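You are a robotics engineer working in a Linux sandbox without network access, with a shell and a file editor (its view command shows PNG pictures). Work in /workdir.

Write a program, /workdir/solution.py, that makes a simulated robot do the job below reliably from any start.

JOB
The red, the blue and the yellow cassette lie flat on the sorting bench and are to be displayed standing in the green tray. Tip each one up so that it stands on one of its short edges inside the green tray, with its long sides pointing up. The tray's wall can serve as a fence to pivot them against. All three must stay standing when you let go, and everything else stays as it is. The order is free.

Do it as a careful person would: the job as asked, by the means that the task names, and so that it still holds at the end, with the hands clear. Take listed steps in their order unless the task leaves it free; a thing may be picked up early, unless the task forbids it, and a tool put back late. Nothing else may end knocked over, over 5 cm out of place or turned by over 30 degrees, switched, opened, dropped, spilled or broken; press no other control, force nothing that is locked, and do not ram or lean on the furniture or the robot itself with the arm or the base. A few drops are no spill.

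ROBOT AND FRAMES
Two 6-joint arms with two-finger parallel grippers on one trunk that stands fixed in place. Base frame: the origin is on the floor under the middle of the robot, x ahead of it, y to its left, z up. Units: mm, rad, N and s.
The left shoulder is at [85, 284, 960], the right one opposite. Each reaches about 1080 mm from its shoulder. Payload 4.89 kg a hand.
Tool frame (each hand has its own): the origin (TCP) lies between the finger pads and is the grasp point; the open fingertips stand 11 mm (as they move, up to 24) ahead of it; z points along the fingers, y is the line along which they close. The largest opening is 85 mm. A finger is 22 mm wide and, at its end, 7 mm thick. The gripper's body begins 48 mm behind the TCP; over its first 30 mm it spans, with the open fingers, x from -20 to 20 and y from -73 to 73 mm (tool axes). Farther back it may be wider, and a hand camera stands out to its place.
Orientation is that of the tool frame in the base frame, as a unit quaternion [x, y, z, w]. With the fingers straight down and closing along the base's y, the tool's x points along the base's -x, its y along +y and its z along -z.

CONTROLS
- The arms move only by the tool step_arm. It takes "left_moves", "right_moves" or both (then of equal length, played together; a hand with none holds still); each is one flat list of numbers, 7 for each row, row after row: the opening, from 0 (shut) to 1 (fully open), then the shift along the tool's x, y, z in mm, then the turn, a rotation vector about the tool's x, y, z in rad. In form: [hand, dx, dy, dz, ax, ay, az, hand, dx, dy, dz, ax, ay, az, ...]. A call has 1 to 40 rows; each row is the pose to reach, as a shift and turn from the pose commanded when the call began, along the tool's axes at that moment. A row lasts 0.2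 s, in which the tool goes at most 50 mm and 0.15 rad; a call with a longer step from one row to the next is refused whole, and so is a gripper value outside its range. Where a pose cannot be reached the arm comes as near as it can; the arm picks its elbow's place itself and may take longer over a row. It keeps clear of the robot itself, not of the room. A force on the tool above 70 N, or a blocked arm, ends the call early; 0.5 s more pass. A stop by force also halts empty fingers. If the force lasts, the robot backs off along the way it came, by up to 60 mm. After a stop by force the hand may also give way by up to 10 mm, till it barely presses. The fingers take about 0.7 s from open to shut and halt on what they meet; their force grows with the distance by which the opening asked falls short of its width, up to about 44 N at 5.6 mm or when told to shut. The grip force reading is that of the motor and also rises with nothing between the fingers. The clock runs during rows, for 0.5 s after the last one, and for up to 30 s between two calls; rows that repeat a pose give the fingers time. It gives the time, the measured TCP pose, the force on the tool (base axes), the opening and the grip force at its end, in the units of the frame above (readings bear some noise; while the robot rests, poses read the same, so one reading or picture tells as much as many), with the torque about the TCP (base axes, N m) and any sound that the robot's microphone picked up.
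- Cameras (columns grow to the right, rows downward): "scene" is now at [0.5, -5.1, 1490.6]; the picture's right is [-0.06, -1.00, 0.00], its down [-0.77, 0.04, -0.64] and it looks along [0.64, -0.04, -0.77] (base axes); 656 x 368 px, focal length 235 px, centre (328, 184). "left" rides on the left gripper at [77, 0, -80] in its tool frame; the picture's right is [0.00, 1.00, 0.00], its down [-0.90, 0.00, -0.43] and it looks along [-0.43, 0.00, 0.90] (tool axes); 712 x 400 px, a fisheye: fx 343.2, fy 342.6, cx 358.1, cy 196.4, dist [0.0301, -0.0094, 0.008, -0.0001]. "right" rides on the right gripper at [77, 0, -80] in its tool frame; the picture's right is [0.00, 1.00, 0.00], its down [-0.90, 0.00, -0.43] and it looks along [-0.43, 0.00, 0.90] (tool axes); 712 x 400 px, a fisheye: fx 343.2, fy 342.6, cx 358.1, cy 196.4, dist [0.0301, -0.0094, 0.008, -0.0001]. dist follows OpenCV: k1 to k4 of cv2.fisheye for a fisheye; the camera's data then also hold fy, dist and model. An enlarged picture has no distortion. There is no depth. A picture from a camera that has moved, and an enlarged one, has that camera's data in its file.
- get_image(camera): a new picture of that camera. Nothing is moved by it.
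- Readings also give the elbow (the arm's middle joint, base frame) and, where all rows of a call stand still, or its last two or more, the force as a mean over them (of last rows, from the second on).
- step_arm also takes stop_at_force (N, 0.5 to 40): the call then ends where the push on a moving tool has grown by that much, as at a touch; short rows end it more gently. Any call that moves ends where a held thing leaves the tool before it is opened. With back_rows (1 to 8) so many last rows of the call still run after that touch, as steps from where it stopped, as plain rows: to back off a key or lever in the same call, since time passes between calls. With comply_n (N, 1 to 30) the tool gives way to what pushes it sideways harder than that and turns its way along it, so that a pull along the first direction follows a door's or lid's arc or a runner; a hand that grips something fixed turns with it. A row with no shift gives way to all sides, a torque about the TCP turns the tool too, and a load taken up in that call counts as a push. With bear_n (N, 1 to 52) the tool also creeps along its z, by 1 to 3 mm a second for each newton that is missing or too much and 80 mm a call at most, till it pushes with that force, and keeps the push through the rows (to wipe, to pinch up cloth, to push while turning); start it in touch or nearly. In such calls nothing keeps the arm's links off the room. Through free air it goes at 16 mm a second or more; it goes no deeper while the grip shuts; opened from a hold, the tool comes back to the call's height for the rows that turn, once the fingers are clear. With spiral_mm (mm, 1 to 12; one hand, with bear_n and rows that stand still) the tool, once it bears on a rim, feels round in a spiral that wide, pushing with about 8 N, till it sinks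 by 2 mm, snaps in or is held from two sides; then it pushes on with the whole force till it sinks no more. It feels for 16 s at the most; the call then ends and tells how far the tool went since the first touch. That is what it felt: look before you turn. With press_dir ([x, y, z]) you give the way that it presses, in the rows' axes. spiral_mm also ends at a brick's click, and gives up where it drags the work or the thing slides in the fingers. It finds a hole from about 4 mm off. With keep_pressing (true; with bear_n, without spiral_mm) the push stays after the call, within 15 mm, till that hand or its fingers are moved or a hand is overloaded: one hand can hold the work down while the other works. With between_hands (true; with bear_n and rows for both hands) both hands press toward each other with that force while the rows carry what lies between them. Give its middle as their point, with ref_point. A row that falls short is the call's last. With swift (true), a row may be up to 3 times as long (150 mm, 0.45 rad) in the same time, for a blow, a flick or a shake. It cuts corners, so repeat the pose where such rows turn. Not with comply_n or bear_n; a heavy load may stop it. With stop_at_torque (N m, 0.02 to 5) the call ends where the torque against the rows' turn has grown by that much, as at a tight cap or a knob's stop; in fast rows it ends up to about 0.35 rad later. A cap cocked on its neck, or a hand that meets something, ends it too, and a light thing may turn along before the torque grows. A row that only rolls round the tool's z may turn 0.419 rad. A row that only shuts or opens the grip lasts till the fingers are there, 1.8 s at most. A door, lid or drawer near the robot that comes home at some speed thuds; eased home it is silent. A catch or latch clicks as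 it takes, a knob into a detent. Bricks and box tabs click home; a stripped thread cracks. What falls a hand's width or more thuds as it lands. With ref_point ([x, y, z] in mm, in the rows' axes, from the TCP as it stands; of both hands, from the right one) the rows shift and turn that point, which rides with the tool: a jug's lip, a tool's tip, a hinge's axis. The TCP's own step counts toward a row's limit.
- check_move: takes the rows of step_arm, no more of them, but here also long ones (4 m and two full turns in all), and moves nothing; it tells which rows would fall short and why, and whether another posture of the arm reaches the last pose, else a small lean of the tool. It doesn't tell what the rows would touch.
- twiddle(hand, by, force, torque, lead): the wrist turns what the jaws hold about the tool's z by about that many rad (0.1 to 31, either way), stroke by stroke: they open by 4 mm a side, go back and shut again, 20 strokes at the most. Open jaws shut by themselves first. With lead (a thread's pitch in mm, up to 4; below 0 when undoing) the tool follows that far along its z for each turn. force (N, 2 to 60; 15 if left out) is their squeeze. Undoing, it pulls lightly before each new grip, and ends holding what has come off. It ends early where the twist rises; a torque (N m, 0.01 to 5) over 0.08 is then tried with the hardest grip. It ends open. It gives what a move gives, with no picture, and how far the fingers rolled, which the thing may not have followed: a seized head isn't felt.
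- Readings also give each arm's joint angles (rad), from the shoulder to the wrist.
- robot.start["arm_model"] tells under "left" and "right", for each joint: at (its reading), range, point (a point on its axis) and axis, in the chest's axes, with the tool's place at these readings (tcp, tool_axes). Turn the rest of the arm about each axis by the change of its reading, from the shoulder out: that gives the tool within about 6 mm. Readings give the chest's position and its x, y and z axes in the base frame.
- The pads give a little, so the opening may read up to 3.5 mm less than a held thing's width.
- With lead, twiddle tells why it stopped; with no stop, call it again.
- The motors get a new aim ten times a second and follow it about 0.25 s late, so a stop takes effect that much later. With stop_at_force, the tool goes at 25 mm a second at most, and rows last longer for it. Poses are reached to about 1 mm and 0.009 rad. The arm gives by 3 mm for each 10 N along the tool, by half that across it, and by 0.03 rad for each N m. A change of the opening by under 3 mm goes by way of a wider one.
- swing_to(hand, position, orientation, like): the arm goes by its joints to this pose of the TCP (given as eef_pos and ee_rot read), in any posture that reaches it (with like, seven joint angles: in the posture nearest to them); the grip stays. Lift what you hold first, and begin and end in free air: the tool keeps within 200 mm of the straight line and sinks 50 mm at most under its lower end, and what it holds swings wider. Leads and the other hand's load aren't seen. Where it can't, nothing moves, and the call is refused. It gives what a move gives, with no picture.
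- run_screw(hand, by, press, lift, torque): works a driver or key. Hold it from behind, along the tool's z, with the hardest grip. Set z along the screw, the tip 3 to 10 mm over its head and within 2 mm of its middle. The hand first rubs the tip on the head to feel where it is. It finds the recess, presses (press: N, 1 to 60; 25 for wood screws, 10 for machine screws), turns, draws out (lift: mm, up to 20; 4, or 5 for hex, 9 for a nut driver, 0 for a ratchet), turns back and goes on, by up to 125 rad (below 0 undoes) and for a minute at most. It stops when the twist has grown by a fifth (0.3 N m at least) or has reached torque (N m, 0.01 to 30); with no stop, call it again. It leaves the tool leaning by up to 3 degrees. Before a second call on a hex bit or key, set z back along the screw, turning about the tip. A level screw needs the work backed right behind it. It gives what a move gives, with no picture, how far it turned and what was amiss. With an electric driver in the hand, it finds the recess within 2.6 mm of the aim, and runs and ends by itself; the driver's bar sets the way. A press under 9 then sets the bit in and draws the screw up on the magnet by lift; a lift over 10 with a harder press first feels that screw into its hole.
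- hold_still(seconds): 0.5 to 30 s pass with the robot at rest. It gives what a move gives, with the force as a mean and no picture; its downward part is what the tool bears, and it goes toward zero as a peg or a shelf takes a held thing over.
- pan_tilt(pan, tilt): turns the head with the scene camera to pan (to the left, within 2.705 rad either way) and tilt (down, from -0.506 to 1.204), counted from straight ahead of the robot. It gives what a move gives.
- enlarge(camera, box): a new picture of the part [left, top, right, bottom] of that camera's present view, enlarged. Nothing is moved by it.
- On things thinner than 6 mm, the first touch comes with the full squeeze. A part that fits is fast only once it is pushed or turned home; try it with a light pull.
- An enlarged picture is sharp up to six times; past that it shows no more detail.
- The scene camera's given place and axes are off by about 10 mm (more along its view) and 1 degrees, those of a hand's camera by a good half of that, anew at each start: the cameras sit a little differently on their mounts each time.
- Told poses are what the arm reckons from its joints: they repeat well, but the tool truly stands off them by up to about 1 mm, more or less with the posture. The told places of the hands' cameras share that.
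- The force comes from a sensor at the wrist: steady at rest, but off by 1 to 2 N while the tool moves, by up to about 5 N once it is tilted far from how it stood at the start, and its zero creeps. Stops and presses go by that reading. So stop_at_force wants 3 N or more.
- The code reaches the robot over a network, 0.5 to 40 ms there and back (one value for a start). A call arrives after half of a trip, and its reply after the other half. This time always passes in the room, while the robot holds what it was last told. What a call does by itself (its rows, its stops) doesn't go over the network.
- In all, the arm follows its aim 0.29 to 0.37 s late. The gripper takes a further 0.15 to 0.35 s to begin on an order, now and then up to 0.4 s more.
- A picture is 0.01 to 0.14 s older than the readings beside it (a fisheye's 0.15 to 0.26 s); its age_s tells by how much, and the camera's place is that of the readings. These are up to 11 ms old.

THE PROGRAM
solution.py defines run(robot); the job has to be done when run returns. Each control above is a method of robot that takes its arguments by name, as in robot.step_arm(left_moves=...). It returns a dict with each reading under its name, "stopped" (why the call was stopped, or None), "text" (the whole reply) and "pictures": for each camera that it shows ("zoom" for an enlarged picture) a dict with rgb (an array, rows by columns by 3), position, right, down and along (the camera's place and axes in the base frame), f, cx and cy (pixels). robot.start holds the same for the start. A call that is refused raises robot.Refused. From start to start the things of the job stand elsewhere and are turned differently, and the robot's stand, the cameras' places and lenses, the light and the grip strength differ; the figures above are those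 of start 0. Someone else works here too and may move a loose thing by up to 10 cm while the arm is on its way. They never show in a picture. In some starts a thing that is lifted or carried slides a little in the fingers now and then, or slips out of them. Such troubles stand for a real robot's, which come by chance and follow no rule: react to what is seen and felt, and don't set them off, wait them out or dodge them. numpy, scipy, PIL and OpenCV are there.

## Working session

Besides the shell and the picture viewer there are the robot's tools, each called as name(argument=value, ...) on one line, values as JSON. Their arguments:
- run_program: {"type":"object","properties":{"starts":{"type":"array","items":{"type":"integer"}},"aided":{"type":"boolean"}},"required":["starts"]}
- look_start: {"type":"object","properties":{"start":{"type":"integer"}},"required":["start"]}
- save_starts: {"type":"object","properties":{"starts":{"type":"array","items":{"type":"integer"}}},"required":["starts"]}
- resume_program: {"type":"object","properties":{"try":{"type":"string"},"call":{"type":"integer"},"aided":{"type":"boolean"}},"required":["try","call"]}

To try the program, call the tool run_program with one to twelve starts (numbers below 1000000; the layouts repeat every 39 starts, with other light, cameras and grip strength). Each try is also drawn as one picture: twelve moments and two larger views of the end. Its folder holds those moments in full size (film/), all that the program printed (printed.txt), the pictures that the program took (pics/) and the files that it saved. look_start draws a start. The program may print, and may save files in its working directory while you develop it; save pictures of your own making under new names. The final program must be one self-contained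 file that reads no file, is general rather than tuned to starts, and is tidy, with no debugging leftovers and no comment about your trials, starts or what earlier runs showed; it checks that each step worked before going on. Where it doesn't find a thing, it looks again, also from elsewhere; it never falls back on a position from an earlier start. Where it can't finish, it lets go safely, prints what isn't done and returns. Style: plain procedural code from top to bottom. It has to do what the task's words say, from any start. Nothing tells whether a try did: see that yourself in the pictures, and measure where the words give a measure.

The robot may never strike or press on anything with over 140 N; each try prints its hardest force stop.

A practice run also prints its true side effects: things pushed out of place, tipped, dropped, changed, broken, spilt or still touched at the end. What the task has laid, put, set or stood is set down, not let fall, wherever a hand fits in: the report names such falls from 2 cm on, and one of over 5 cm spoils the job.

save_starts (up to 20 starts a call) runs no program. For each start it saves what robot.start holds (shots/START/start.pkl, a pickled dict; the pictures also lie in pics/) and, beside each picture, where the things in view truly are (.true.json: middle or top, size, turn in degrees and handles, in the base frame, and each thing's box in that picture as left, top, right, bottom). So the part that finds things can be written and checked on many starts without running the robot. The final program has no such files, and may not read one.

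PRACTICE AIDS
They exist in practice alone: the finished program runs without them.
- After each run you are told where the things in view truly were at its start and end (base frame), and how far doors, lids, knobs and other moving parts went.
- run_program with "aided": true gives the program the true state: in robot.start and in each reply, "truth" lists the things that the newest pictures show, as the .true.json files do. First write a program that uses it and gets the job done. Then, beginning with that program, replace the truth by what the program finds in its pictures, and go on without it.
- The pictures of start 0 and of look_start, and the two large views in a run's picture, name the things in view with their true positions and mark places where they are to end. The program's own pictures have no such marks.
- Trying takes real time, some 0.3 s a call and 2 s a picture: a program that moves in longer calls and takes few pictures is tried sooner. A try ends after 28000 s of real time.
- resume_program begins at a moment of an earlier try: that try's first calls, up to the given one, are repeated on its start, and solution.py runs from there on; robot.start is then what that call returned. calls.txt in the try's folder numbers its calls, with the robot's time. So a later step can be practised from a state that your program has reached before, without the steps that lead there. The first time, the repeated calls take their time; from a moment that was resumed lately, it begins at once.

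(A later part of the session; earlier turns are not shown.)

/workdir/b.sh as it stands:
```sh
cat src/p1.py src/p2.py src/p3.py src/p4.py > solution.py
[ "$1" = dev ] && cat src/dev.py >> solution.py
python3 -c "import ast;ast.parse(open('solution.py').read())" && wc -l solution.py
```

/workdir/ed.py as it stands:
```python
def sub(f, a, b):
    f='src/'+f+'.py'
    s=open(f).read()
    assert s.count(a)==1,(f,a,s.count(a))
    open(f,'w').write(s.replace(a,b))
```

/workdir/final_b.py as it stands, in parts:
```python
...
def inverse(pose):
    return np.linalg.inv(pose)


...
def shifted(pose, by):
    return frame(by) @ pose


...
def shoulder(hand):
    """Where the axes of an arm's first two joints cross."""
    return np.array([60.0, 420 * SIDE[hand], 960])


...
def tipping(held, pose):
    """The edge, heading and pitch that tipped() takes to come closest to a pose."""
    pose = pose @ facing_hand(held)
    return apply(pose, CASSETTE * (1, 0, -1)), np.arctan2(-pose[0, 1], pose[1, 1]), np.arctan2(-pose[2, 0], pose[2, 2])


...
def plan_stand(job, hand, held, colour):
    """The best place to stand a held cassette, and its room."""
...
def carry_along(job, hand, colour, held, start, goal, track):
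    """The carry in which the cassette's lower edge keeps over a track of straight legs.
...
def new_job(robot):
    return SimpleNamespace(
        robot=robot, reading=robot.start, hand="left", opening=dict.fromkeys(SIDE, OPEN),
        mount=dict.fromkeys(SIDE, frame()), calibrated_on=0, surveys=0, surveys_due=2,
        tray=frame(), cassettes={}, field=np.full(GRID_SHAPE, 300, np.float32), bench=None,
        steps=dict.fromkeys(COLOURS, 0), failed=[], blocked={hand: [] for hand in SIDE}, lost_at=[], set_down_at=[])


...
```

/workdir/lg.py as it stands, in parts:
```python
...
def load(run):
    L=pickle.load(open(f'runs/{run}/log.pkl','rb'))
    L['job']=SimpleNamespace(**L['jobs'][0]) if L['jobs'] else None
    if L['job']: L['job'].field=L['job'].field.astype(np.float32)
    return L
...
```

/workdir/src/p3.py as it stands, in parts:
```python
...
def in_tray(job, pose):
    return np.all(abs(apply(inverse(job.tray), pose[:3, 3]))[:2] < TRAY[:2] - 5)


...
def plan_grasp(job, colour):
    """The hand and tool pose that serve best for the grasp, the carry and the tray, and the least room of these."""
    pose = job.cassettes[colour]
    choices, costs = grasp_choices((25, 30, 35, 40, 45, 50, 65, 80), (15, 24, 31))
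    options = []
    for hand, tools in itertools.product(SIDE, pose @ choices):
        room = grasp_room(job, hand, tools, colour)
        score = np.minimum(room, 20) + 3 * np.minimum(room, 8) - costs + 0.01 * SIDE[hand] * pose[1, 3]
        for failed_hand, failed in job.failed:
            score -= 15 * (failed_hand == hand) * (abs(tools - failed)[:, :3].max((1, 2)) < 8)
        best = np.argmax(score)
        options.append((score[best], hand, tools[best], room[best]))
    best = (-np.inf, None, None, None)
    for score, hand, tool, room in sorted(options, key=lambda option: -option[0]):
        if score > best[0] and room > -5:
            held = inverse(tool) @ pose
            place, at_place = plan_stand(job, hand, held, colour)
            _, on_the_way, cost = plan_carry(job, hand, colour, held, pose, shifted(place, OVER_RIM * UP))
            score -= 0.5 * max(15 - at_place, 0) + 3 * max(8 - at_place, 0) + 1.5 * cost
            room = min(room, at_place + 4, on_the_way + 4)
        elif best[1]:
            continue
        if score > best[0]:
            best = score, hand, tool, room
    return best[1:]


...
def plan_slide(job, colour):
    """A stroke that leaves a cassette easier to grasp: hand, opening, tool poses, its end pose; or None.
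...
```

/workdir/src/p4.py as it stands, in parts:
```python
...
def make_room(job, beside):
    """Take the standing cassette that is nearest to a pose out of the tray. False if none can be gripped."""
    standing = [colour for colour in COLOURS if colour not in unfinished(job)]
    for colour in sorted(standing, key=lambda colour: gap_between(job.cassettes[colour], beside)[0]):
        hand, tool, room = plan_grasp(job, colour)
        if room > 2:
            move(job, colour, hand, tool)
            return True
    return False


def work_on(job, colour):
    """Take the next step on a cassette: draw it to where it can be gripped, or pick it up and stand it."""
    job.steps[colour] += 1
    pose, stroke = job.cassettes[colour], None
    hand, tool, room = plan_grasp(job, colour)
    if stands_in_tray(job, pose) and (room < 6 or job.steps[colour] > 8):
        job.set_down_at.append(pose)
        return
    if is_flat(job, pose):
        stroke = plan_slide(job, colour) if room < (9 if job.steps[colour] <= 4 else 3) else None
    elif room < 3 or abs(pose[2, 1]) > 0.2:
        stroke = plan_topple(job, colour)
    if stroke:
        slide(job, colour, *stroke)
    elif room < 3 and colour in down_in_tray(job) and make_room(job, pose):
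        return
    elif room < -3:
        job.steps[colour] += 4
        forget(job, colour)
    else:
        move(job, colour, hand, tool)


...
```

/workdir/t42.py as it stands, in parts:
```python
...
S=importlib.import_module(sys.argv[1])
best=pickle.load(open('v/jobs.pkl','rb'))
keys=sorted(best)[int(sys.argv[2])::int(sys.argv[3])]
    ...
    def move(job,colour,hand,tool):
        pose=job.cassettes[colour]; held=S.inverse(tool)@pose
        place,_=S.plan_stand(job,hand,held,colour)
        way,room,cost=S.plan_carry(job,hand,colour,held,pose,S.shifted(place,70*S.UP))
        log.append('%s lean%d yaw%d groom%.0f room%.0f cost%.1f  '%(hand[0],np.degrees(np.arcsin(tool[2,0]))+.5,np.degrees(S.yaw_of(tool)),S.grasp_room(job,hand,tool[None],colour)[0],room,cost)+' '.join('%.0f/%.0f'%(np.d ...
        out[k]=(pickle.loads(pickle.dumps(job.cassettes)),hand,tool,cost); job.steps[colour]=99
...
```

```bash
cd /workdir && cat > t43.py <<'E'
import pickle,sys,time,numpy as np, final_b as S
from types import SimpleNamespace
best=pickle.load(open('v/jobs.pkl','rb'))
P=pickle.load(open('v/plans_final_b_%s.pkl'%sys.argv[1],'rb'))
for k in sorted(P):
    cas,hand,tool,cost=P[k]
    if cost<7: continue
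    j=best[k][1]; job=S.new_job(SimpleNamespace(start={}))
    job.tray,job.cassettes,job.field,job.bench=j['tray'],cas,j['field'].astype(np.float32),np.asarray(j['bench'],float)
    c='yellow'; pose=cas[c]; held=S.inverse(tool)@pose
    place,_=S.plan_stand(job,hand,held,c); goal=S.shifted(place,70*S.UP)
    first,last=S.tipping(held,pose)[0],S.tipping(held,goal)[0]
    res=[]; t=time.time()
    for dx in range(-200,1,50):
        for dy in range(-200,201,50):
            if dx or dy:
                r=S.carry_along(job,hand,c,held,pose,goal,[first,first+(dx,dy,0),last]); res.append((r[2],dx,dy,r[1],r[0]))
    res.sort(key=lambda r:r[0]); r=res[0]
    print(k,hand[0],'%.1f -> %.1f (%d,%d) room %.0f'%(cost,*r[:4]),'%.0fs'%(time.time()-t),' '.join('%.0f/%.0f'%(np.degrees(S.tipping(held,w@held)[2]),S.tipping(held,w@held)[0][2]-800) for w in r[4] if S.tipping(held,w@held)[2]<1.1).replace('-0','0'),flush=True)
E
export OMP_NUM_THREADS=1 OPENBLAS_NUM_THREADS=1; python3 t43.py 0 > v/o0.txt 2>&1 & python3 t43.py 1 > v/o1.txt 2>&1; wait; cat v/o0.txt v/o1.txt | sort -n | cut -c1-190
```

```text
0 r 9.2 -> 4.6 (0,-200) room 20 11s 0/2 0/24 15/24 30/24 30/24 45/24 60/24
1 r 13.4 -> 5.3 (-200,-50) room 17 12s 0/2 0/24 15/24 15/24 30/24 45/24 60/24
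2 l 15.4 -> 15.4 (-200,50) room 15 11s 0/2 0/24 15/49 15/49 30/49 30/74 45/74 60/74
3 r 23.2 -> 18.8 (-200,100) room 11 17s 0/2 0/24 0/49 0/74 0/74 0/74 0/74 0/74 15/49 30/24 30/24 30/24 45/2 60/24
4 r 13.5 -> 4.3 (-200,-150) room 23 13s 0/2 15/24 30/24 30/24 45/24 60/24
7 r 10.0 -> 3.7 (-50,-200) room 23 12s 0/2 15/24 30/24 45/24 60/24
8 r 7.1 -> 5.3 (-200,-50) room 23 16s 0/2 15/24 15/24 30/24 30/24 45/24 45/24 45/24 60/24
9 r 12.8 -> 9.2 (-200,-150) room 22 10s 0/2 0/24 0/49 15/49 15/74 15/74 15/74 30/74 45/49 60/24
10 r 7.7 -> 8.0 (-50,0) room 6 11s 0/2 15/2 15/2 15/24 30/24 45/49 60/24
11 l 18.7 -> 18.6 (-50,200) room 23 21s 0/2 0/24 15/24 30/24 45/24 60/24
13 l 10.7 -> 4.9 (-200,0) room 23 19s 0/2 0/24 15/24 15/24 30/24 30/24 45/24 60/24
14 r 10.2 -> 4.1 (-150,-100) room 23 12s 0/2 15/2 30/24 30/24 45/24 60/24
15 l 14.1 -> 8.5 (-150,-100) room 18 15s 0/2 0/24 0/49 0/49 15/24 15/24 15/24 30/24 45/24 60/24
16 l 17.0 -> 5.4 (-200,0) room 23 18s 0/2 0/24 15/24 15/24 15/24 30/24 45/24 60/24
17 r 9.1 -> 3.7 (-150,-100) room 23 15s 0/2 15/24 30/24 45/24 45/24 60/24
18 l 12.8 -> 12.8 (-150,50) room 12 16s 0/2 0/24 15/49 15/49 15/74 15/74 15/49 30/24 45/24 60/24
19 l 9.7 -> 5.4 (-150,200) room 18 16s 0/2 0/24 15/24 30/24 30/24 30/24 45/24 60/24
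21 r 20.4 -> 20.1 (-150,200) room 23 27s 0/2 15/24 30/24 45/24 60/24
22 r 13.9 -> 6.3 (-200,0) room 15 15s 0/2 15/24 15/24 15/24 30/24 30/24 45/24 60/24
23 r 12.8 -> 6.5 (-200,0) room 14 16s 0/2 0/24 0/49 15/74 30/49 45/49 60/24
24 l 14.3 -> 13.1 (-100,100) room 15 13s 0/2 0/24 15/24 15/49 15/49 15/49 30/74 30/74 45/74 60/49
26 r 11.3 -> 4.8 (-150,-50) room 21 18s 0/2 15/24 15/24 30/24 30/24 45/24 60/24
27 l 12.4 -> 6.8 (-200,0) room 16 18s 0/2 15/24 15/24 30/24 30/24 30/24 45/24 45/24 60/24
28 r 12.3 -> 8.2 (-150,-200) room 7 14s 0/2 0/24 0/49 0/74 15/74 30/49 45/24 60/24
32 r 12.7 -> 6.3 (-200,-150) room 17 11s 0/2 0/24 0/49 0/74 15/49 30/24 45/24 60/24
34 r 15.6 -> 5.4 (-200,-200) room 15 13s 0/2 0/24 15/24 15/24 30/24 30/24 45/24 60/24
35 r 11.5 -> 5.4 (-200,-100) room 22 15s 0/2 15/24 15/24 30/24 30/24 45/24 45/24 45/24 60/24
36 r 13.5 -> 9.1 (-200,-200) room 14 14s 0/2 0/24 15/49 15/74 30/74 30/49 45/24 60/24
```

```bash
cd /workdir && cat ed.py && grep -n "def plan_carry" -A 17 src/p*.py | cut -c1-140 && cat > t44.py <<'E'
import pickle,sys,time,numpy as np, final_b as S
from types import SimpleNamespace
best=pickle.load(open('v/jobs.pkl','rb'))
P=pickle.load(open('v/plans_final_b_%s.pkl'%sys.argv[1],'rb'))
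R={}
for k in sorted(P):
    cas,hand,tool,cost=P[k]
    if cost<5: continue
    j=best[k][1]; job=S.new_job(SimpleNamespace(start={}))
    job.tray,job.cassettes,job.field,job.bench=j['tray'],cas,j['field'].astype(np.float32),np.asarray(j['bench'],float)
    c='yellow'; pose=cas[c]; held=S.inverse(tool)@pose
    place,_=S.plan_stand(job,hand,held,c); goal=S.shifted(place,70*S.UP)
    first,last=S.tipping(held,pose)[0],S.tipping(held,goal)[0]
    mid=job.tray[:3,3]; b=np.arctan2(*(first-mid)[1::-1])
    s=np.sign(np.cross(first-mid,S.shoulder(hand)-mid)[2])
    res={}
    for r in (190,230,270,310):
        for a in (-60,-40,-20,20,40,60,80):
            t=b+s*np.radians(a)
            res[r,a]=S.carry_along(job,hand,c,held,pose,goal,[first,mid+r*np.array([np.cos(t),np.sin(t),0]),last])[1:]
    R[k]=(cost,res); m=min(res,key=lambda q:res[q][1])
    print(k,hand[0],'%.1f -> %.1f'%(cost,res[m][1]),m,'room %.0f'%res[m][0],flush=True)
pickle.dump(R,open('v/ring%s.pkl'%sys.argv[1],'wb'))
E
export OMP_NUM_THREADS=1 OPENBLAS_NUM_THREADS=1; python3 t44.py 0 > v/o0.txt 2>&1 & python3 t44.py 1 > v/o1.txt 2>&1; wait; cat v/o0.txt v/o1.txt | sort -n | cut -c1-190
python3 - <<'E'
import pickle,numpy as np
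R={**pickle.load(open('/workdir/v/ring0.pkl','rb')),**pickle.load(open('/workdir/v/ring1.pkl','rb'))}
ch=[];keys=list(next(iter(R.values()))[1])
f=lambda ch:np.mean([min([c]+[r[q][1] for q in ch]) for c,r in R.values()])
print(f([]),f(keys))
for i in range(8):
    ch.append(min(keys,key=lambda q:f(ch+[q]))); print(ch[-1],round(f(ch),2))
E
```

```text
def sub(f, a, b):
    f='src/'+f+'.py'
    s=open(f).read()
    assert s.count(a)==1,(f,a,s.count(a))
    open(f,'w').write(s.replace(a,b))
src/p3.py:267:def plan_carry(job, hand, colour, held, start, goal):
src/p3.py-268-    """Tool poses that take a held cassette from start to upright at goal, their least room and their cost.
src/p3.py-269-
src/p3.py-270-    It goes straight, or first draws away from the bench's edge, or swings toward the shoulder for want of reach.
src/p3.py-271-    """
src/p3.py-272-    first, last = tipping(held, start)[0], tipping(held, goal)[0]
src/p3.py-273-    straight, corners = carry_along(job, hand, colour, held, start, goal, [first, last]), []
src/p3.py-274-    if bench_margin(job, first) < 80:
src/p3.py-275-        ring = first + [(60 * np.cos(a), 60 * np.sin(a), 0) for a in np.radians(np.arange(0, 360, 15))]
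src/p3.py-276-        corners.append(ring[np.argmax(bench_margin(job, ring))])
src/p3.py-277-    if straight[1] < 5:
src/p3.py-278-        middle = (first + last) / 2
src/p3.py-279-        corners += [middle + share * (shoulder(hand) - middle) for share in (0.12, 0.24)]
src/p3.py-280-    bent = [carry_along(job, hand, colour, held, start, goal, [first, corner, last]) for corner in corners]
src/p3.py-281-    return min([straight, *bent], key=lambda plan: plan[2])
src/p3.py-282-
src/p3.py-283-
src/p3.py-284-def carry_along(job, hand, colour, held, start, goal, track):
0 r 9.2 -> 4.5 (230, 60) room 18
1 r 13.4 -> 6.4 (190, 20) room 17
2 l 15.4 -> 15.5 (190, 60) room 6
3 r 23.2 -> 17.6 (310, 60) room 14
4 r 13.5 -> 4.3 (190, 40) room 20
7 r 10.0 -> 3.7 (230, 40) room 23
8 r 7.1 -> 5.0 (230, 60) room 23
9 r 12.8 -> 8.3 (270, 80) room 7
10 r 7.7 -> 9.1 (190, -20) room 20
11 l 18.7 -> 18.5 (230, -20) room 23
13 l 10.7 -> 4.9 (190, 60) room 23
14 r 10.2 -> 3.9 (190, 20) room 23
15 l 14.1 -> 9.8 (230, -60) room 15
16 l 17.0 -> 5.3 (230, 40) room 23
17 r 9.1 -> 3.6 (190, 20) room 23
18 l 12.8 -> 13.2 (230, 80) room 8
19 l 9.7 -> 5.3 (190, 60) room 22
21 r 20.4 -> 20.1 (230, 20) room 23
22 r 13.9 -> 6.1 (230, 20) room 18
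23 r 12.8 -> 6.1 (190, 20) room 14
24 l 14.3 -> 12.6 (190, 80) room 17
25 r 5.4 -> 5.0 (270, 60) room 23
26 r 11.3 -> 4.7 (190, 60) room 23
27 l 12.4 -> 7.2 (190, 40) room 21
28 r 12.3 -> 8.2 (270, 60) room 11
32 r 12.7 -> 6.3 (310, 80) room 16
33 r 5.7 -> 3.8 (190, 20) room 23
34 r 15.6 -> 5.2 (270, 80) room 18
35 r 11.5 -> 5.0 (230, 80) room 19
36 r 13.5 -> 8.4 (190, 80) room 10
38 l 5.5 -> 7.9 (190, 20) room 14
12.315714744585877 7.7794872029861235
(190, 60) 8.52
(190, 20) 8.29
(270, 60) 8.11
(230, -60) 7.97
(190, 80) 7.9
(270, 80) 7.86
(230, 40) 7.83
(230, 20) 7.81
```

```bash
cd /workdir && grep -l "tray_moved .*-> True" runs/*/log.txt | head; echo ---; python3 - <<'E'
import glob,pickle,numpy as np
for d in sorted(glob.glob('runs/0*_start*')):
    try: L=pickle.load(open(d+'/log.pkl','rb'))
    except Exception: continue
    T=[t['centre'] for v in L.get('views',[]) for t in (v.get('truth') or []) if t['name']=='tray' and 'centre' in t]
    if T:
        T=np.array(T,float); m=np.linalg.norm(T[:,:2]-T[0,:2],axis=1).max()
        if m>2: print(d,'tray moved',m.round(1))
print('done')
E
grep -h "tray_moved .*-> True" -B3 runs/02*/log.txt | cut -c1-200 | head -20
```

```text
runs/015_start1/log.txt
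runs/015_start4/log.txt
---
runs/008_start0 tray moved 853.1
runs/008_start20 tray moved 814.1
runs/008_start4 tray moved 829.4
runs/009_start0 tray moved 853.1
runs/009_start1 tray moved 869.8
runs/009_start2 tray moved 837.1
runs/009_start3 tray moved 832.2
runs/009_start5 tray moved 823.7
runs/009_start6 tray moved 863.7
runs/009_start7 tray moved 847.9
runs/009_start8 tray moved 843.8
runs/015_start1 tray moved 869.8
runs/015_start20 tray moved 814.1
runs/015_start3 tray moved 832.2
runs/015_start4 tray moved 829.4
runs/015_start5 tray moved 823.7
runs/015_start6 tray moved 863.7
runs/015_start8 tray moved 843.8
runs/018_start0 tray moved 853.1
runs/018_start10 tray moved 907.3
runs/018_start11 tray moved 733.1
runs/018_start12 tray moved 796.9
runs/018_start13 tray moved 762.6
runs/018_start2 tray moved 837.1
runs/018_start7 tray moved 847.9
runs/019_start1 tray moved 869.8
runs/019_start22 tray moved 827.3
runs/019_start30 tray moved 715.7
runs/019_start31 tray moved 770.0
runs/019_start32 tray moved 774.9
runs/019_start6 tray moved 863.7
runs/020_start12 tray moved 796.9
runs/020_start14 tray moved 808.6
runs/020_start16 tray moved 736.2
runs/020_start17 tray moved 761.8
runs/020_start23 tray moved 829.8
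runs/021_start16 tray moved 736.2
runs/021_start17 tray moved 761.8
runs/021_start27 tray moved 798.9
runs/022_start15 tray moved 768.1
runs/022_start29 tray moved 799.0
runs/022_start33 tray moved 845.4
runs/025_start29 tray moved 799.0
runs/025_start35 tray moved 766.7
runs/025_start36 tray moved 806.8
runs/025_start38 tray moved 829.9
runs/029_start55 tray moved 736.2
runs/029_start56 tray moved 761.8
runs/029_start61 tray moved 827.3
runs/029_start62 tray moved 829.8
done
```

```bash
cd /workdir && python3 - <<'E'
from ed import sub
sub('p3','''    It goes straight, or first draws away from the bench's edge, or swings toward the shoulder for want of reach.
''','''    It goes straight, or first draws away from the bench's edge, or swings toward the shoulder for want of reach,
    or goes round the tray's side, where it can be tipped up before it has to be lifted over the wall.
''')
sub('p3','''    bent = [carry_along(''','''    if straight[2] > 5 and not in_tray(job, start):
        bearing = np.arctan2(first[1] - job.tray[1, 3], first[0] - job.tray[0, 3])
        corners += [job.tray[:3, 3] + (r * np.cos(a), r * np.sin(a), 0)
                    for r in (190, 260) for a in bearing + np.radians((-70, -45, -20, 20, 45, 70))]
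    bent = [carry_along(''')
E
tail -c 200 src/p2.py | cat -A | tail -4; head -3 src/p3.py | cat -A; cat src/p1.py src/p2.py src/p3.py src/p4.py > cand.py
export OMP_NUM_THREADS=1 OPENBLAS_NUM_THREADS=1; python3 t42.py cand 0 2 > v/o0.txt 2>&1 & python3 t42.py cand 1 2 > v/o1.txt 2>&1; wait; cat v/o0.txt v/o1.txt | sort -n | cut -c1-170
```

```text
map and the bench's map from rows of views."""$
    pairs = [stereo(first, second) for row in rows for first, second in zip(row, row[1:])]$
    return height_map(raised_points(pairs)), bench_map(pairs)$
$
# ---------------------------------------------------------------- the arms$
$
0 (902,25) 8s r lean45 yaw96 groom13 room13 cost4.6  0/2 15/24 30/24 45/24 45/24 60/24
1 (973,-11) 15s slide70(1023,-86,-14) r lean30 yaw-14 groom25 room17 cost6.4  0/2 0/24 15/24 15/24 30/24 30/24 45/24 60/24
2 (954,-41) 7s l lean25 yaw7 groom19 room6 cost14.5  0/2 0/24 0/49 0/74 15/74 15/74 30/49 45/49 60/49 60/24
3 (1085,-162) 15s slide20(1085,-212,-164) r lean30 yaw15 groom5 room12 cost17.7  0/2 0/24 0/49 0/74 15/49 15/74 15/74 30/74 30/74 30/49 30/24 30/24 30/24 45/24 60/24
4 (1073,-217) 10s slide20(973,-117,-120) r lean30 yaw59 groom23 room22 cost4.4  0/2 15/24 30/24 30/24 45/24 60/24
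5 (985,-34) 11s slide70(960,-109,145) r lean45 yaw-34 groom30 room24 cost4.0  0/2 15/24 30/24 45/24 45/24 60/24
6 (992,-37) 2s slide20(942,-62,84) r lean45 yaw84 groom24 room16 cost4.3  0/2 15/24 30/24 45/24 60/24
7 (920,-23) 9s r lean45 yaw97 groom18 room23 cost4.5  0/2 15/24 30/24 30/24 45/24 60/24
8 (1072,-113) 21s slide20(1047,-63,-154) r lean45 yaw25 groom21 room23 cost5.1  0/2 15/24 15/24 30/24 30/24 45/24 45/24 45/24 60/24
9 (1030,-154) 17s slide20(1030,-104,-116) r lean40 yaw63 groom11 room14 cost8.6  0/2 0/24 0/49 15/49 30/49 30/74 30/74 45/49 60/24
10 (950,-141) 11s slide70(1025,-166,-37) r lean45 yaw-37 groom25 room21 cost7.7  0/2 15/24 30/24 30/24 45/49 45/74 60/74
11 (891,-46) 16s l lean45 yaw-60 groom21 room23 cost18.6  0/2 0/24 15/24 30/24 45/24 60/24
12 (823,-149) 1s r lean45 yaw-37 groom30 room23 cost3.9  0/2 15/24 30/24 45/24 60/24
13 (956,-48) 11s l lean35 yaw16 groom10 room23 cost4.9  0/2 0/24 15/24 15/24 30/24 30/24 45/24 60/24
14 (946,-49) 8s r lean45 yaw58 groom22 room23 cost3.9  0/2 15/2 30/24 30/24 45/24 60/24
15 (954,37) 8s l lean25 yaw10 groom17 room13 cost10.3  0/2 15/24 15/49 15/49 15/49 15/24 30/24 45/24 60/24
16 (923,-102) 10s l lean30 yaw-74 groom20 room23 cost5.7  0/2 0/24 15/49 15/49 30/24 45/24 60/24
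17 (1039,-154) 9s slide70(964,-79,62) r lean45 yaw62 groom30 room23 cost3.6  0/2 15/24 30/24 45/24 60/24
18 (978,-6) 7s l lean25 yaw6 groom18 room13 cost12.8  0/2 0/24 15/49 15/49 15/74 15/74 15/49 30/24 45/24 60/24
19 (1017,-5) 12s slide20(967,-55,-163) l lean40 yaw16 groom24 room22 cost5.2  0/2 0/24 15/24 30/24 30/24 30/24 45/24 60/24
20 (1097,-202) 1s
21 (876,-164) 16s r lean25 yaw31 groom16 room23 cost20.2  0/2 15/24 30/24 45/24 60/24
22 (1054,-106) 11s r lean45 yaw-19 groom18 room11 cost6.6  0/2 15/24 15/24 15/24 30/24 45/2 60/24
23 (964,10) 13s slide70(1014,-114,-33) r lean45 yaw-33 groom18 room14 cost6.1  0/2 15/24 15/24 30/24 45/24 45/24 60/24
24 (997,-20) 16s slide70(1022,-45,141) l lean40 yaw-38 groom9 room14 cost13.3  0/2 0/24 15/24 15/49 30/24 30/49 30/74 30/74 45/74 60/49
25 (1043,-79) 11s r lean45 yaw-6 groom30 room23 cost5.0  0/2 15/24 15/24 30/24 30/24 45/24 45/24 60/24
26 (1020,-178) 11s slide20(1020,-128,-6) r lean40 yaw-6 groom26 room23 cost4.8  0/2 15/24 30/24 30/24 30/24 45/24 60/24
27 (949,-103) 16s r lean45 yaw-3 groom15 room23 cost4.2  0/2 15/2 30/24 45/24 45/24 45/24 60/24 60/24
28 (976,-110) 13s slide70(976,-85,77) r lean35 yaw77 groom4 room11 cost8.1  0/2 0/24 15/49 15/74 30/49 45/24 60/24
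29 (814,-176) 1s r lean45 yaw-44 groom30 room23 cost2.9  0/2 15/2 30/1 45/2 60/2
30 (1078,-166) 15s slide70(978,-91,53) r lean45 yaw53 groom29 room22 cost4.9  0/2 15/2 30/24 30/24 30/24 45/24 45/24 60/24
31 (1088,-212) 21s slide20(1038,-87,-17) r lean45 yaw-17 groom26 room22 cost4.7  0/2 15/24 15/24 30/24 30/24 45/24 45/24 60/24
32 (1007,38) 12s slide20(957,-36,-97) r lean30 yaw82 groom14 room16 cost6.1  0/2 0/24 0/49 15/74 30/49 45/24 60/24
33 (998,-119) 10s slide70(998,-144,146) r lean45 yaw-33 groom29 room23 cost3.8  0/2 15/2 30/24 30/24 45/24 60/24
34 (1011,-3) 12s slide70(986,-78,63) r lean25 yaw63 groom18 room11 cost5.4  0/2 0/2 0/24 15/24 30/24 45/24 60/24
35 (987,-93) 20s slide20(1037,-43,30) r lean45 yaw30 groom29 room17 cost5.6  0/2 15/24 15/24 15/24 30/24 30/24 45/24 60/24
36 (1047,-104) 11s slide70(997,-54,-111) r lean30 yaw68 groom14 room12 cost8.6  0/2 0/24 15/24 15/24 30/24 45/24 60/24
38 (929,10) 10s l lean25 yaw24 groom25 room22 cost5.5  0/2 0/24 15/49 30/49 45/24 60/24
```

```bash
cd /workdir && python3 - <<'E'
import glob,pickle,numpy as np
n=0
for d in sorted(glob.glob('runs/0*_start*')):
    try: L=pickle.load(open(d+'/log.pkl','rb'))
    except Exception: continue
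    T=[t['centre'] for v in L.get('views',[]) for t in (v.get('truth') or []) if t['name']=='tray' and 'centre' in t]
    if T:
        T=np.array(T,float); T=T[(T[:,0]<950)&(abs(T[:,1])<400)]
        m=np.linalg.norm(T[:,:2]-T[0,:2],axis=1).max(); n+=1
        if m>2: print(d,'tray moved',m.round(1))
print('checked',n)
import cv2
best=pickle.load(open('v/jobs.pkl','rb')); ims=[]
for k in (11,21,2,18):
    j=best[k][1]; b=np.asarray(j['bench'],float); f=j['field'].astype(np.float32)[:,:,3]
    im=np.dstack([np.clip(b*2,0,200)]*3).astype(np.uint8); im[f<1]=(0,0,255)
    P=lambda p:(int((p[1]+800)/4),int((p[0]-380)/4))
    for p,h in [(j['tray'],(113,103))]+[(p,(50,32)) for p in j['cassettes'].values()]:
        cv2.polylines(im,[np.array([P(p[:3,3]+p[:3,:2]@(a*h[0],c*h[1])) for a,c in ((1,1),(1,-1),(-1,-1),(-1,1))])],True,(0,255,0))
    ims.append(cv2.resize(im[::-1,::-1],None,fx=1.5,fy=1.5))
cv2.imwrite('v/m1.png',np.vstack([np.hstack(ims[:2]),np.hstack(ims[2:])]))
E
grep -h "tray_moved .*-> True" -B2 -A2 runs/015_start1/log.txt | cut -c1-220 | head -8
```

```text
runs/015_start1 tray moved 178.3
runs/020_start16 tray moved 19.4
runs/020_start17 tray moved 44.4
runs/020_start23 tray moved 9.2
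checked 65
[76] look #30 right <797.9,-51.7,947.8 yaw-176 xz-60.7 zz-0.49> 64.0 [('c', [654.0, 268.0, 806.0], 166.0, 0), ('c', [786.0, -365.0, 806.0], 170.0, 0), ('c', [816.0, -49.0, 926.0], 12.0, 93), ('t', [750.0, -41.0, 825.0], 
[76] held_pose   yellow <12.7,0.0,26.0 yaw0 xz29.7 zz-0.87> -> <12.2,-0.0,28.6 yaw0 xz33.1 zz-0.84>
[76] tray_moved   -> True
[76]    carry room 24.9 cost 0.7 94/75 94/74 90/49 90/24 90/49 90/74
[78] look #31 right <750.5,-4.3,949.2 yaw141 xz-56.7 zz-0.55> 64.0 [('c', [654.0, 268.0, 806.0], 166.0, 0), ('c', [786.0, -365.0, 806.0], 170.0, 0), ('c', [763.0, -15.0, 926.0], 131.0, 89), ('t', [750.0, -41.0, 825.0], -
[78] held_pose   yellow <12.2,-0.0,28.6 yaw0 xz33.1 zz-0.84> -> <12.0,0.0,27.9 yaw0 xz33.7 zz-0.83>
[78] tray_moved   -> True
[78]    carry room 31.6 cost 0.3 90/75 90/74 90/74 90/74
```

View /workdir/v/m1.png

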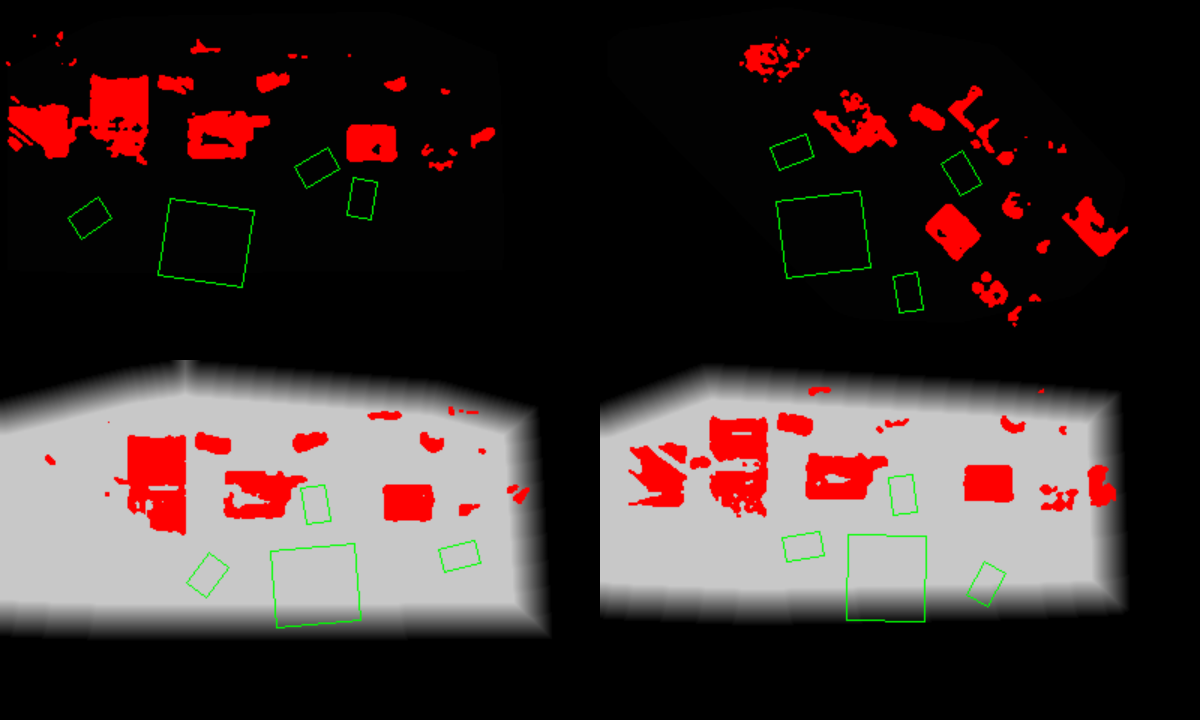

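```bash
cd /workdir && python3 - <<'E'
import glob,pickle,numpy as np
for d in ('runs/015_start1','runs/020_start16','runs/020_start17','runs/020_start23'):
    L=pickle.load(open(d+'/log.pkl','rb')); last=None; print(d, open(d+'/printed.txt').read()[-400:].strip())
    for i,v in enumerate(L['views']):
        for t in v.get('truth') or []:
            if t['name']=='tray' and t['centre'][0]<950 and abs(t['centre'][1])<400:
                c=np.array(t['centre'][:2],float)
                if last is not None and np.linalg.norm(c-last[0])>2: print('   view',i,'call',last[1],'->',v['call'],last[0],'->',c)
                last=(c,v['call'])
E
```

```text
runs/015_start1 assette does not stand in the tray.
Not done: the blue cassette does not stand in the tray.
survey3 slide-y pick-y traymoved traymoved set pick-b set STOP STOP TRAVELFAIL TRAVELFAIL TRAVELFAIL UNSEEN-b TRAVELFAIL TRAVELFAIL TRAVELFAIL TRAVELFAIL TRAVELFAIL TRAVELFAIL survey3 slide-y slide-y survey3 survey3 pick-r set survey3 survey3 survey3 UNSEEN-r slide-r survey2 slide-b slide-b slide-b slide-b
   view 41 call 103 -> 106 [750. -41.] -> [ 827. -116.]
   view 42 call 106 -> 117 [ 827. -116.] -> [ 914. -111.]
   view 225 call 521 -> 527 [ 913. -110.] -> [ 911. -109.]
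runs/020_start16 survey2 tilts norest survey2 tilts survey3 tilts STOP TRAVELFAIL slide-y slide-y pick-y set pick-b LETFALL survey3 tilts slide-y pick-b set pick-r DROP LETFALL survey3 tilts180@10 UNSEEN-b NOPICK-b resting resting survey3 tilts180@22/180@10 pick-b noheld noheld set pick-r set UNSEEN-y TOPPLE-y resting survey3 tilts180@10 DROP slide-y NOPICK-y pick-y noheld set UNSEEN-r TOPPLE-y UNSEEN-y TOPPLE-y
   view 248 call 917 -> 922 [755.  79.] -> [739.  68.]
runs/020_start17 ide-y pick-y set pick-r DROP LETFALL survey3 tilts survey3 tilts pick-r set pick-b LETFALL resting survey3 tilts90@36/40@40 TOPPLE-b NOPICK-b NOPICK-b NOPICK-b norest norest norest survey2 tilts90@59/180@10/32@35 norest norest norest survey2 tilts90@59/180@10/32@35 norest norest norest survey2 tilts90@59/180@10/32@35 slide-y NOPICK-r NOPICK-r pick-r set slide-y NOPICK-y NOPICK-y NOPICK-y NOPICK-y
   view 148 call 583 -> 588 [714.  84.] -> [718.  95.]
   view 149 call 588 -> 591 [718.  95.] -> [722. 103.]
   view 150 call 591 -> 600 [722. 103.] -> [728. 115.]
   view 152 call 600 -> 606 [728. 115.] -> [730. 121.]
   view 237 call 890 -> 902 [730. 121.] -> [731. 125.]
runs/020_start23 survey3 tilts slide-y pick-y LETFALL survey3 tilts0@10 pick-y set pick-r LETFALL resting survey3 tilts90@50 pick-r set pick-b LETFALL survey3 tilts26@31 pick-b noheld set
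   view 125 call 474 -> 488 [748.  11.] -> [739.   9.]
```

```bash
cd /workdir && grep -n "plan_grasp" src/p*.py && python3 - <<'E'
from ed import sub
sub('p3','''    """The hand and tool pose that serve best for the grasp, the carry and the tray, and the least room of these."""
''','''    """The hand and tool pose that serve best for grasp, carry and tray, the least room there, and the carry's cost."""
''')
sub('p3','''    best = (-np.inf, None, None, None)
    for score, hand, tool, room in sorted(options, key=lambda option: -option[0]):
''','''    best, cost = (-np.inf, None), np.inf
    for score, hand, tool, room in sorted(options, key=lambda option: -option[0]):
''')
sub('p3','''            best = score, hand, tool, room
''','''            best = score, hand, tool, room, cost
''')
sub('p4','''        hand, tool, room = plan_grasp(job, colour)
        if room > 2:''','''        hand, tool, room, _ = plan_grasp(job, colour)
        if room > 2:''')
sub('p4','''    hand, tool, room = plan_grasp(job, colour)
    if stands_in_tray''','''    hand, tool, room, cost = plan_grasp(job, colour)
    if stands_in_tray''')
sub('p4','''        stroke = plan_slide(job, colour) if room < (9 if job.steps[colour] <= 4 else 3) else None
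''','''        awkward = room < 3 or job.steps[colour] <= 4 and (room < 9 or cost > 10)
        stroke = plan_slide(job, colour) if awkward else None
''')
s=open('src/p2.py').read(); open('src/p2.py','w').write(s+'\n')
E
cat src/p1.py src/p2.py src/p3.py src/p4.py > cand.py; sed -i 's/^keys=.*/keys=[int(x) for x in sys.argv[2].split(",")]/' t42.py
export OMP_NUM_THREADS=1 OPENBLAS_NUM_THREADS=1; python3 t42.py cand 2,3,15 > v/o0.txt 2>&1 & python3 t42.py cand 18,24 > v/o1.txt 2>&1; wait; cat v/o0.txt v/o1.txt | sort -n | cut -c1-190
```

```text
src/p3.py:338:def plan_grasp(job, colour):
src/p4.py:429:        hand, tool, room = plan_grasp(job, colour)
src/p4.py:440:    hand, tool, room = plan_grasp(job, colour)
2 (954,-41) 16s slide70(1029,-141,-22) r lean45 yaw-22 groom27 room17 cost4.9  0/2 0/24 15/24 30/24 45/24 60/24
3 (1085,-162) 15s slide20(1085,-212,-164) r lean30 yaw15 groom5 room12 cost17.7  0/2 0/24 0/49 0/74 15/49 15/74 15/74 30/74 30/74 30/49 30/24 30/24 30/24 45/24 60/24
15 (954,37) 15s slide20(1004,-12,10) l lean45 yaw10 groom24 room21 cost5.9  0/2 15/24 15/24 30/24 30/24 30/24 45/24 45/24 60/24
18 (978,-6) 19s slide70(903,-131,36) r lean45 yaw36 groom27 room23 cost3.5  0/2 15/2 30/2 45/24 60/24
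24 (997,-20) 15s slide70(1022,-45,141) l lean40 yaw-38 groom9 room14 cost13.3  0/2 0/24 15/24 15/49 30/24 30/49 30/74 30/74 45/74 60/49
```

```bash
cd /workdir && sh b.sh && awk 'length>120{print FILENAME": "FNR": "length}' solution.py; diff final_b.py solution.py; sh b.sh dev
```

```text
1481 solution.py
536a537
> 
805c806,807
<     It goes straight, or first draws away from the bench's edge, or swings toward the shoulder for want of reach.
---
>     It goes straight, or first draws away from the bench's edge, or swings toward the shoulder for want of reach,
>     or goes round the tray's side, where it can be tipped up before it has to be lifted over the wall.
814a817,820
>     if straight[2] > 5 and not in_tray(job, start):
>         bearing = np.arctan2(first[1] - job.tray[1, 3], first[0] - job.tray[0, 3])
>         corners += [job.tray[:3, 3] + (r * np.cos(a), r * np.sin(a), 0)
>                     for r in (190, 260) for a in bearing + np.radians((-70, -45, -20, 20, 45, 70))]
869c875
<     """The hand and tool pose that serve best for the grasp, the carry and the tray, and the least room of these."""
---
>     """The hand and tool pose that serve best for grasp, carry and tray, the least room there, and the carry's cost."""
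880c886
<     best = (-np.inf, None, None, None)
---
>     best, cost = (-np.inf, None), np.inf
891c897
<             best = score, hand, tool, room
---
>             best = score, hand, tool, room, cost
1413c1419
<         hand, tool, room = plan_grasp(job, colour)
---
>         hand, tool, room, _ = plan_grasp(job, colour)
1424c1430
<     hand, tool, room = plan_grasp(job, colour)
---
>     hand, tool, room, cost = plan_grasp(job, colour)
1429c1435,1436
<         stroke = plan_slide(job, colour) if room < (9 if job.steps[colour] <= 4 else 3) else None
---
>         awkward = room < 3 or job.steps[colour] <= 4 and (room < 9 or cost > 10)
>         stroke = plan_slide(job, colour) if awkward else None
1603 solution.py
```

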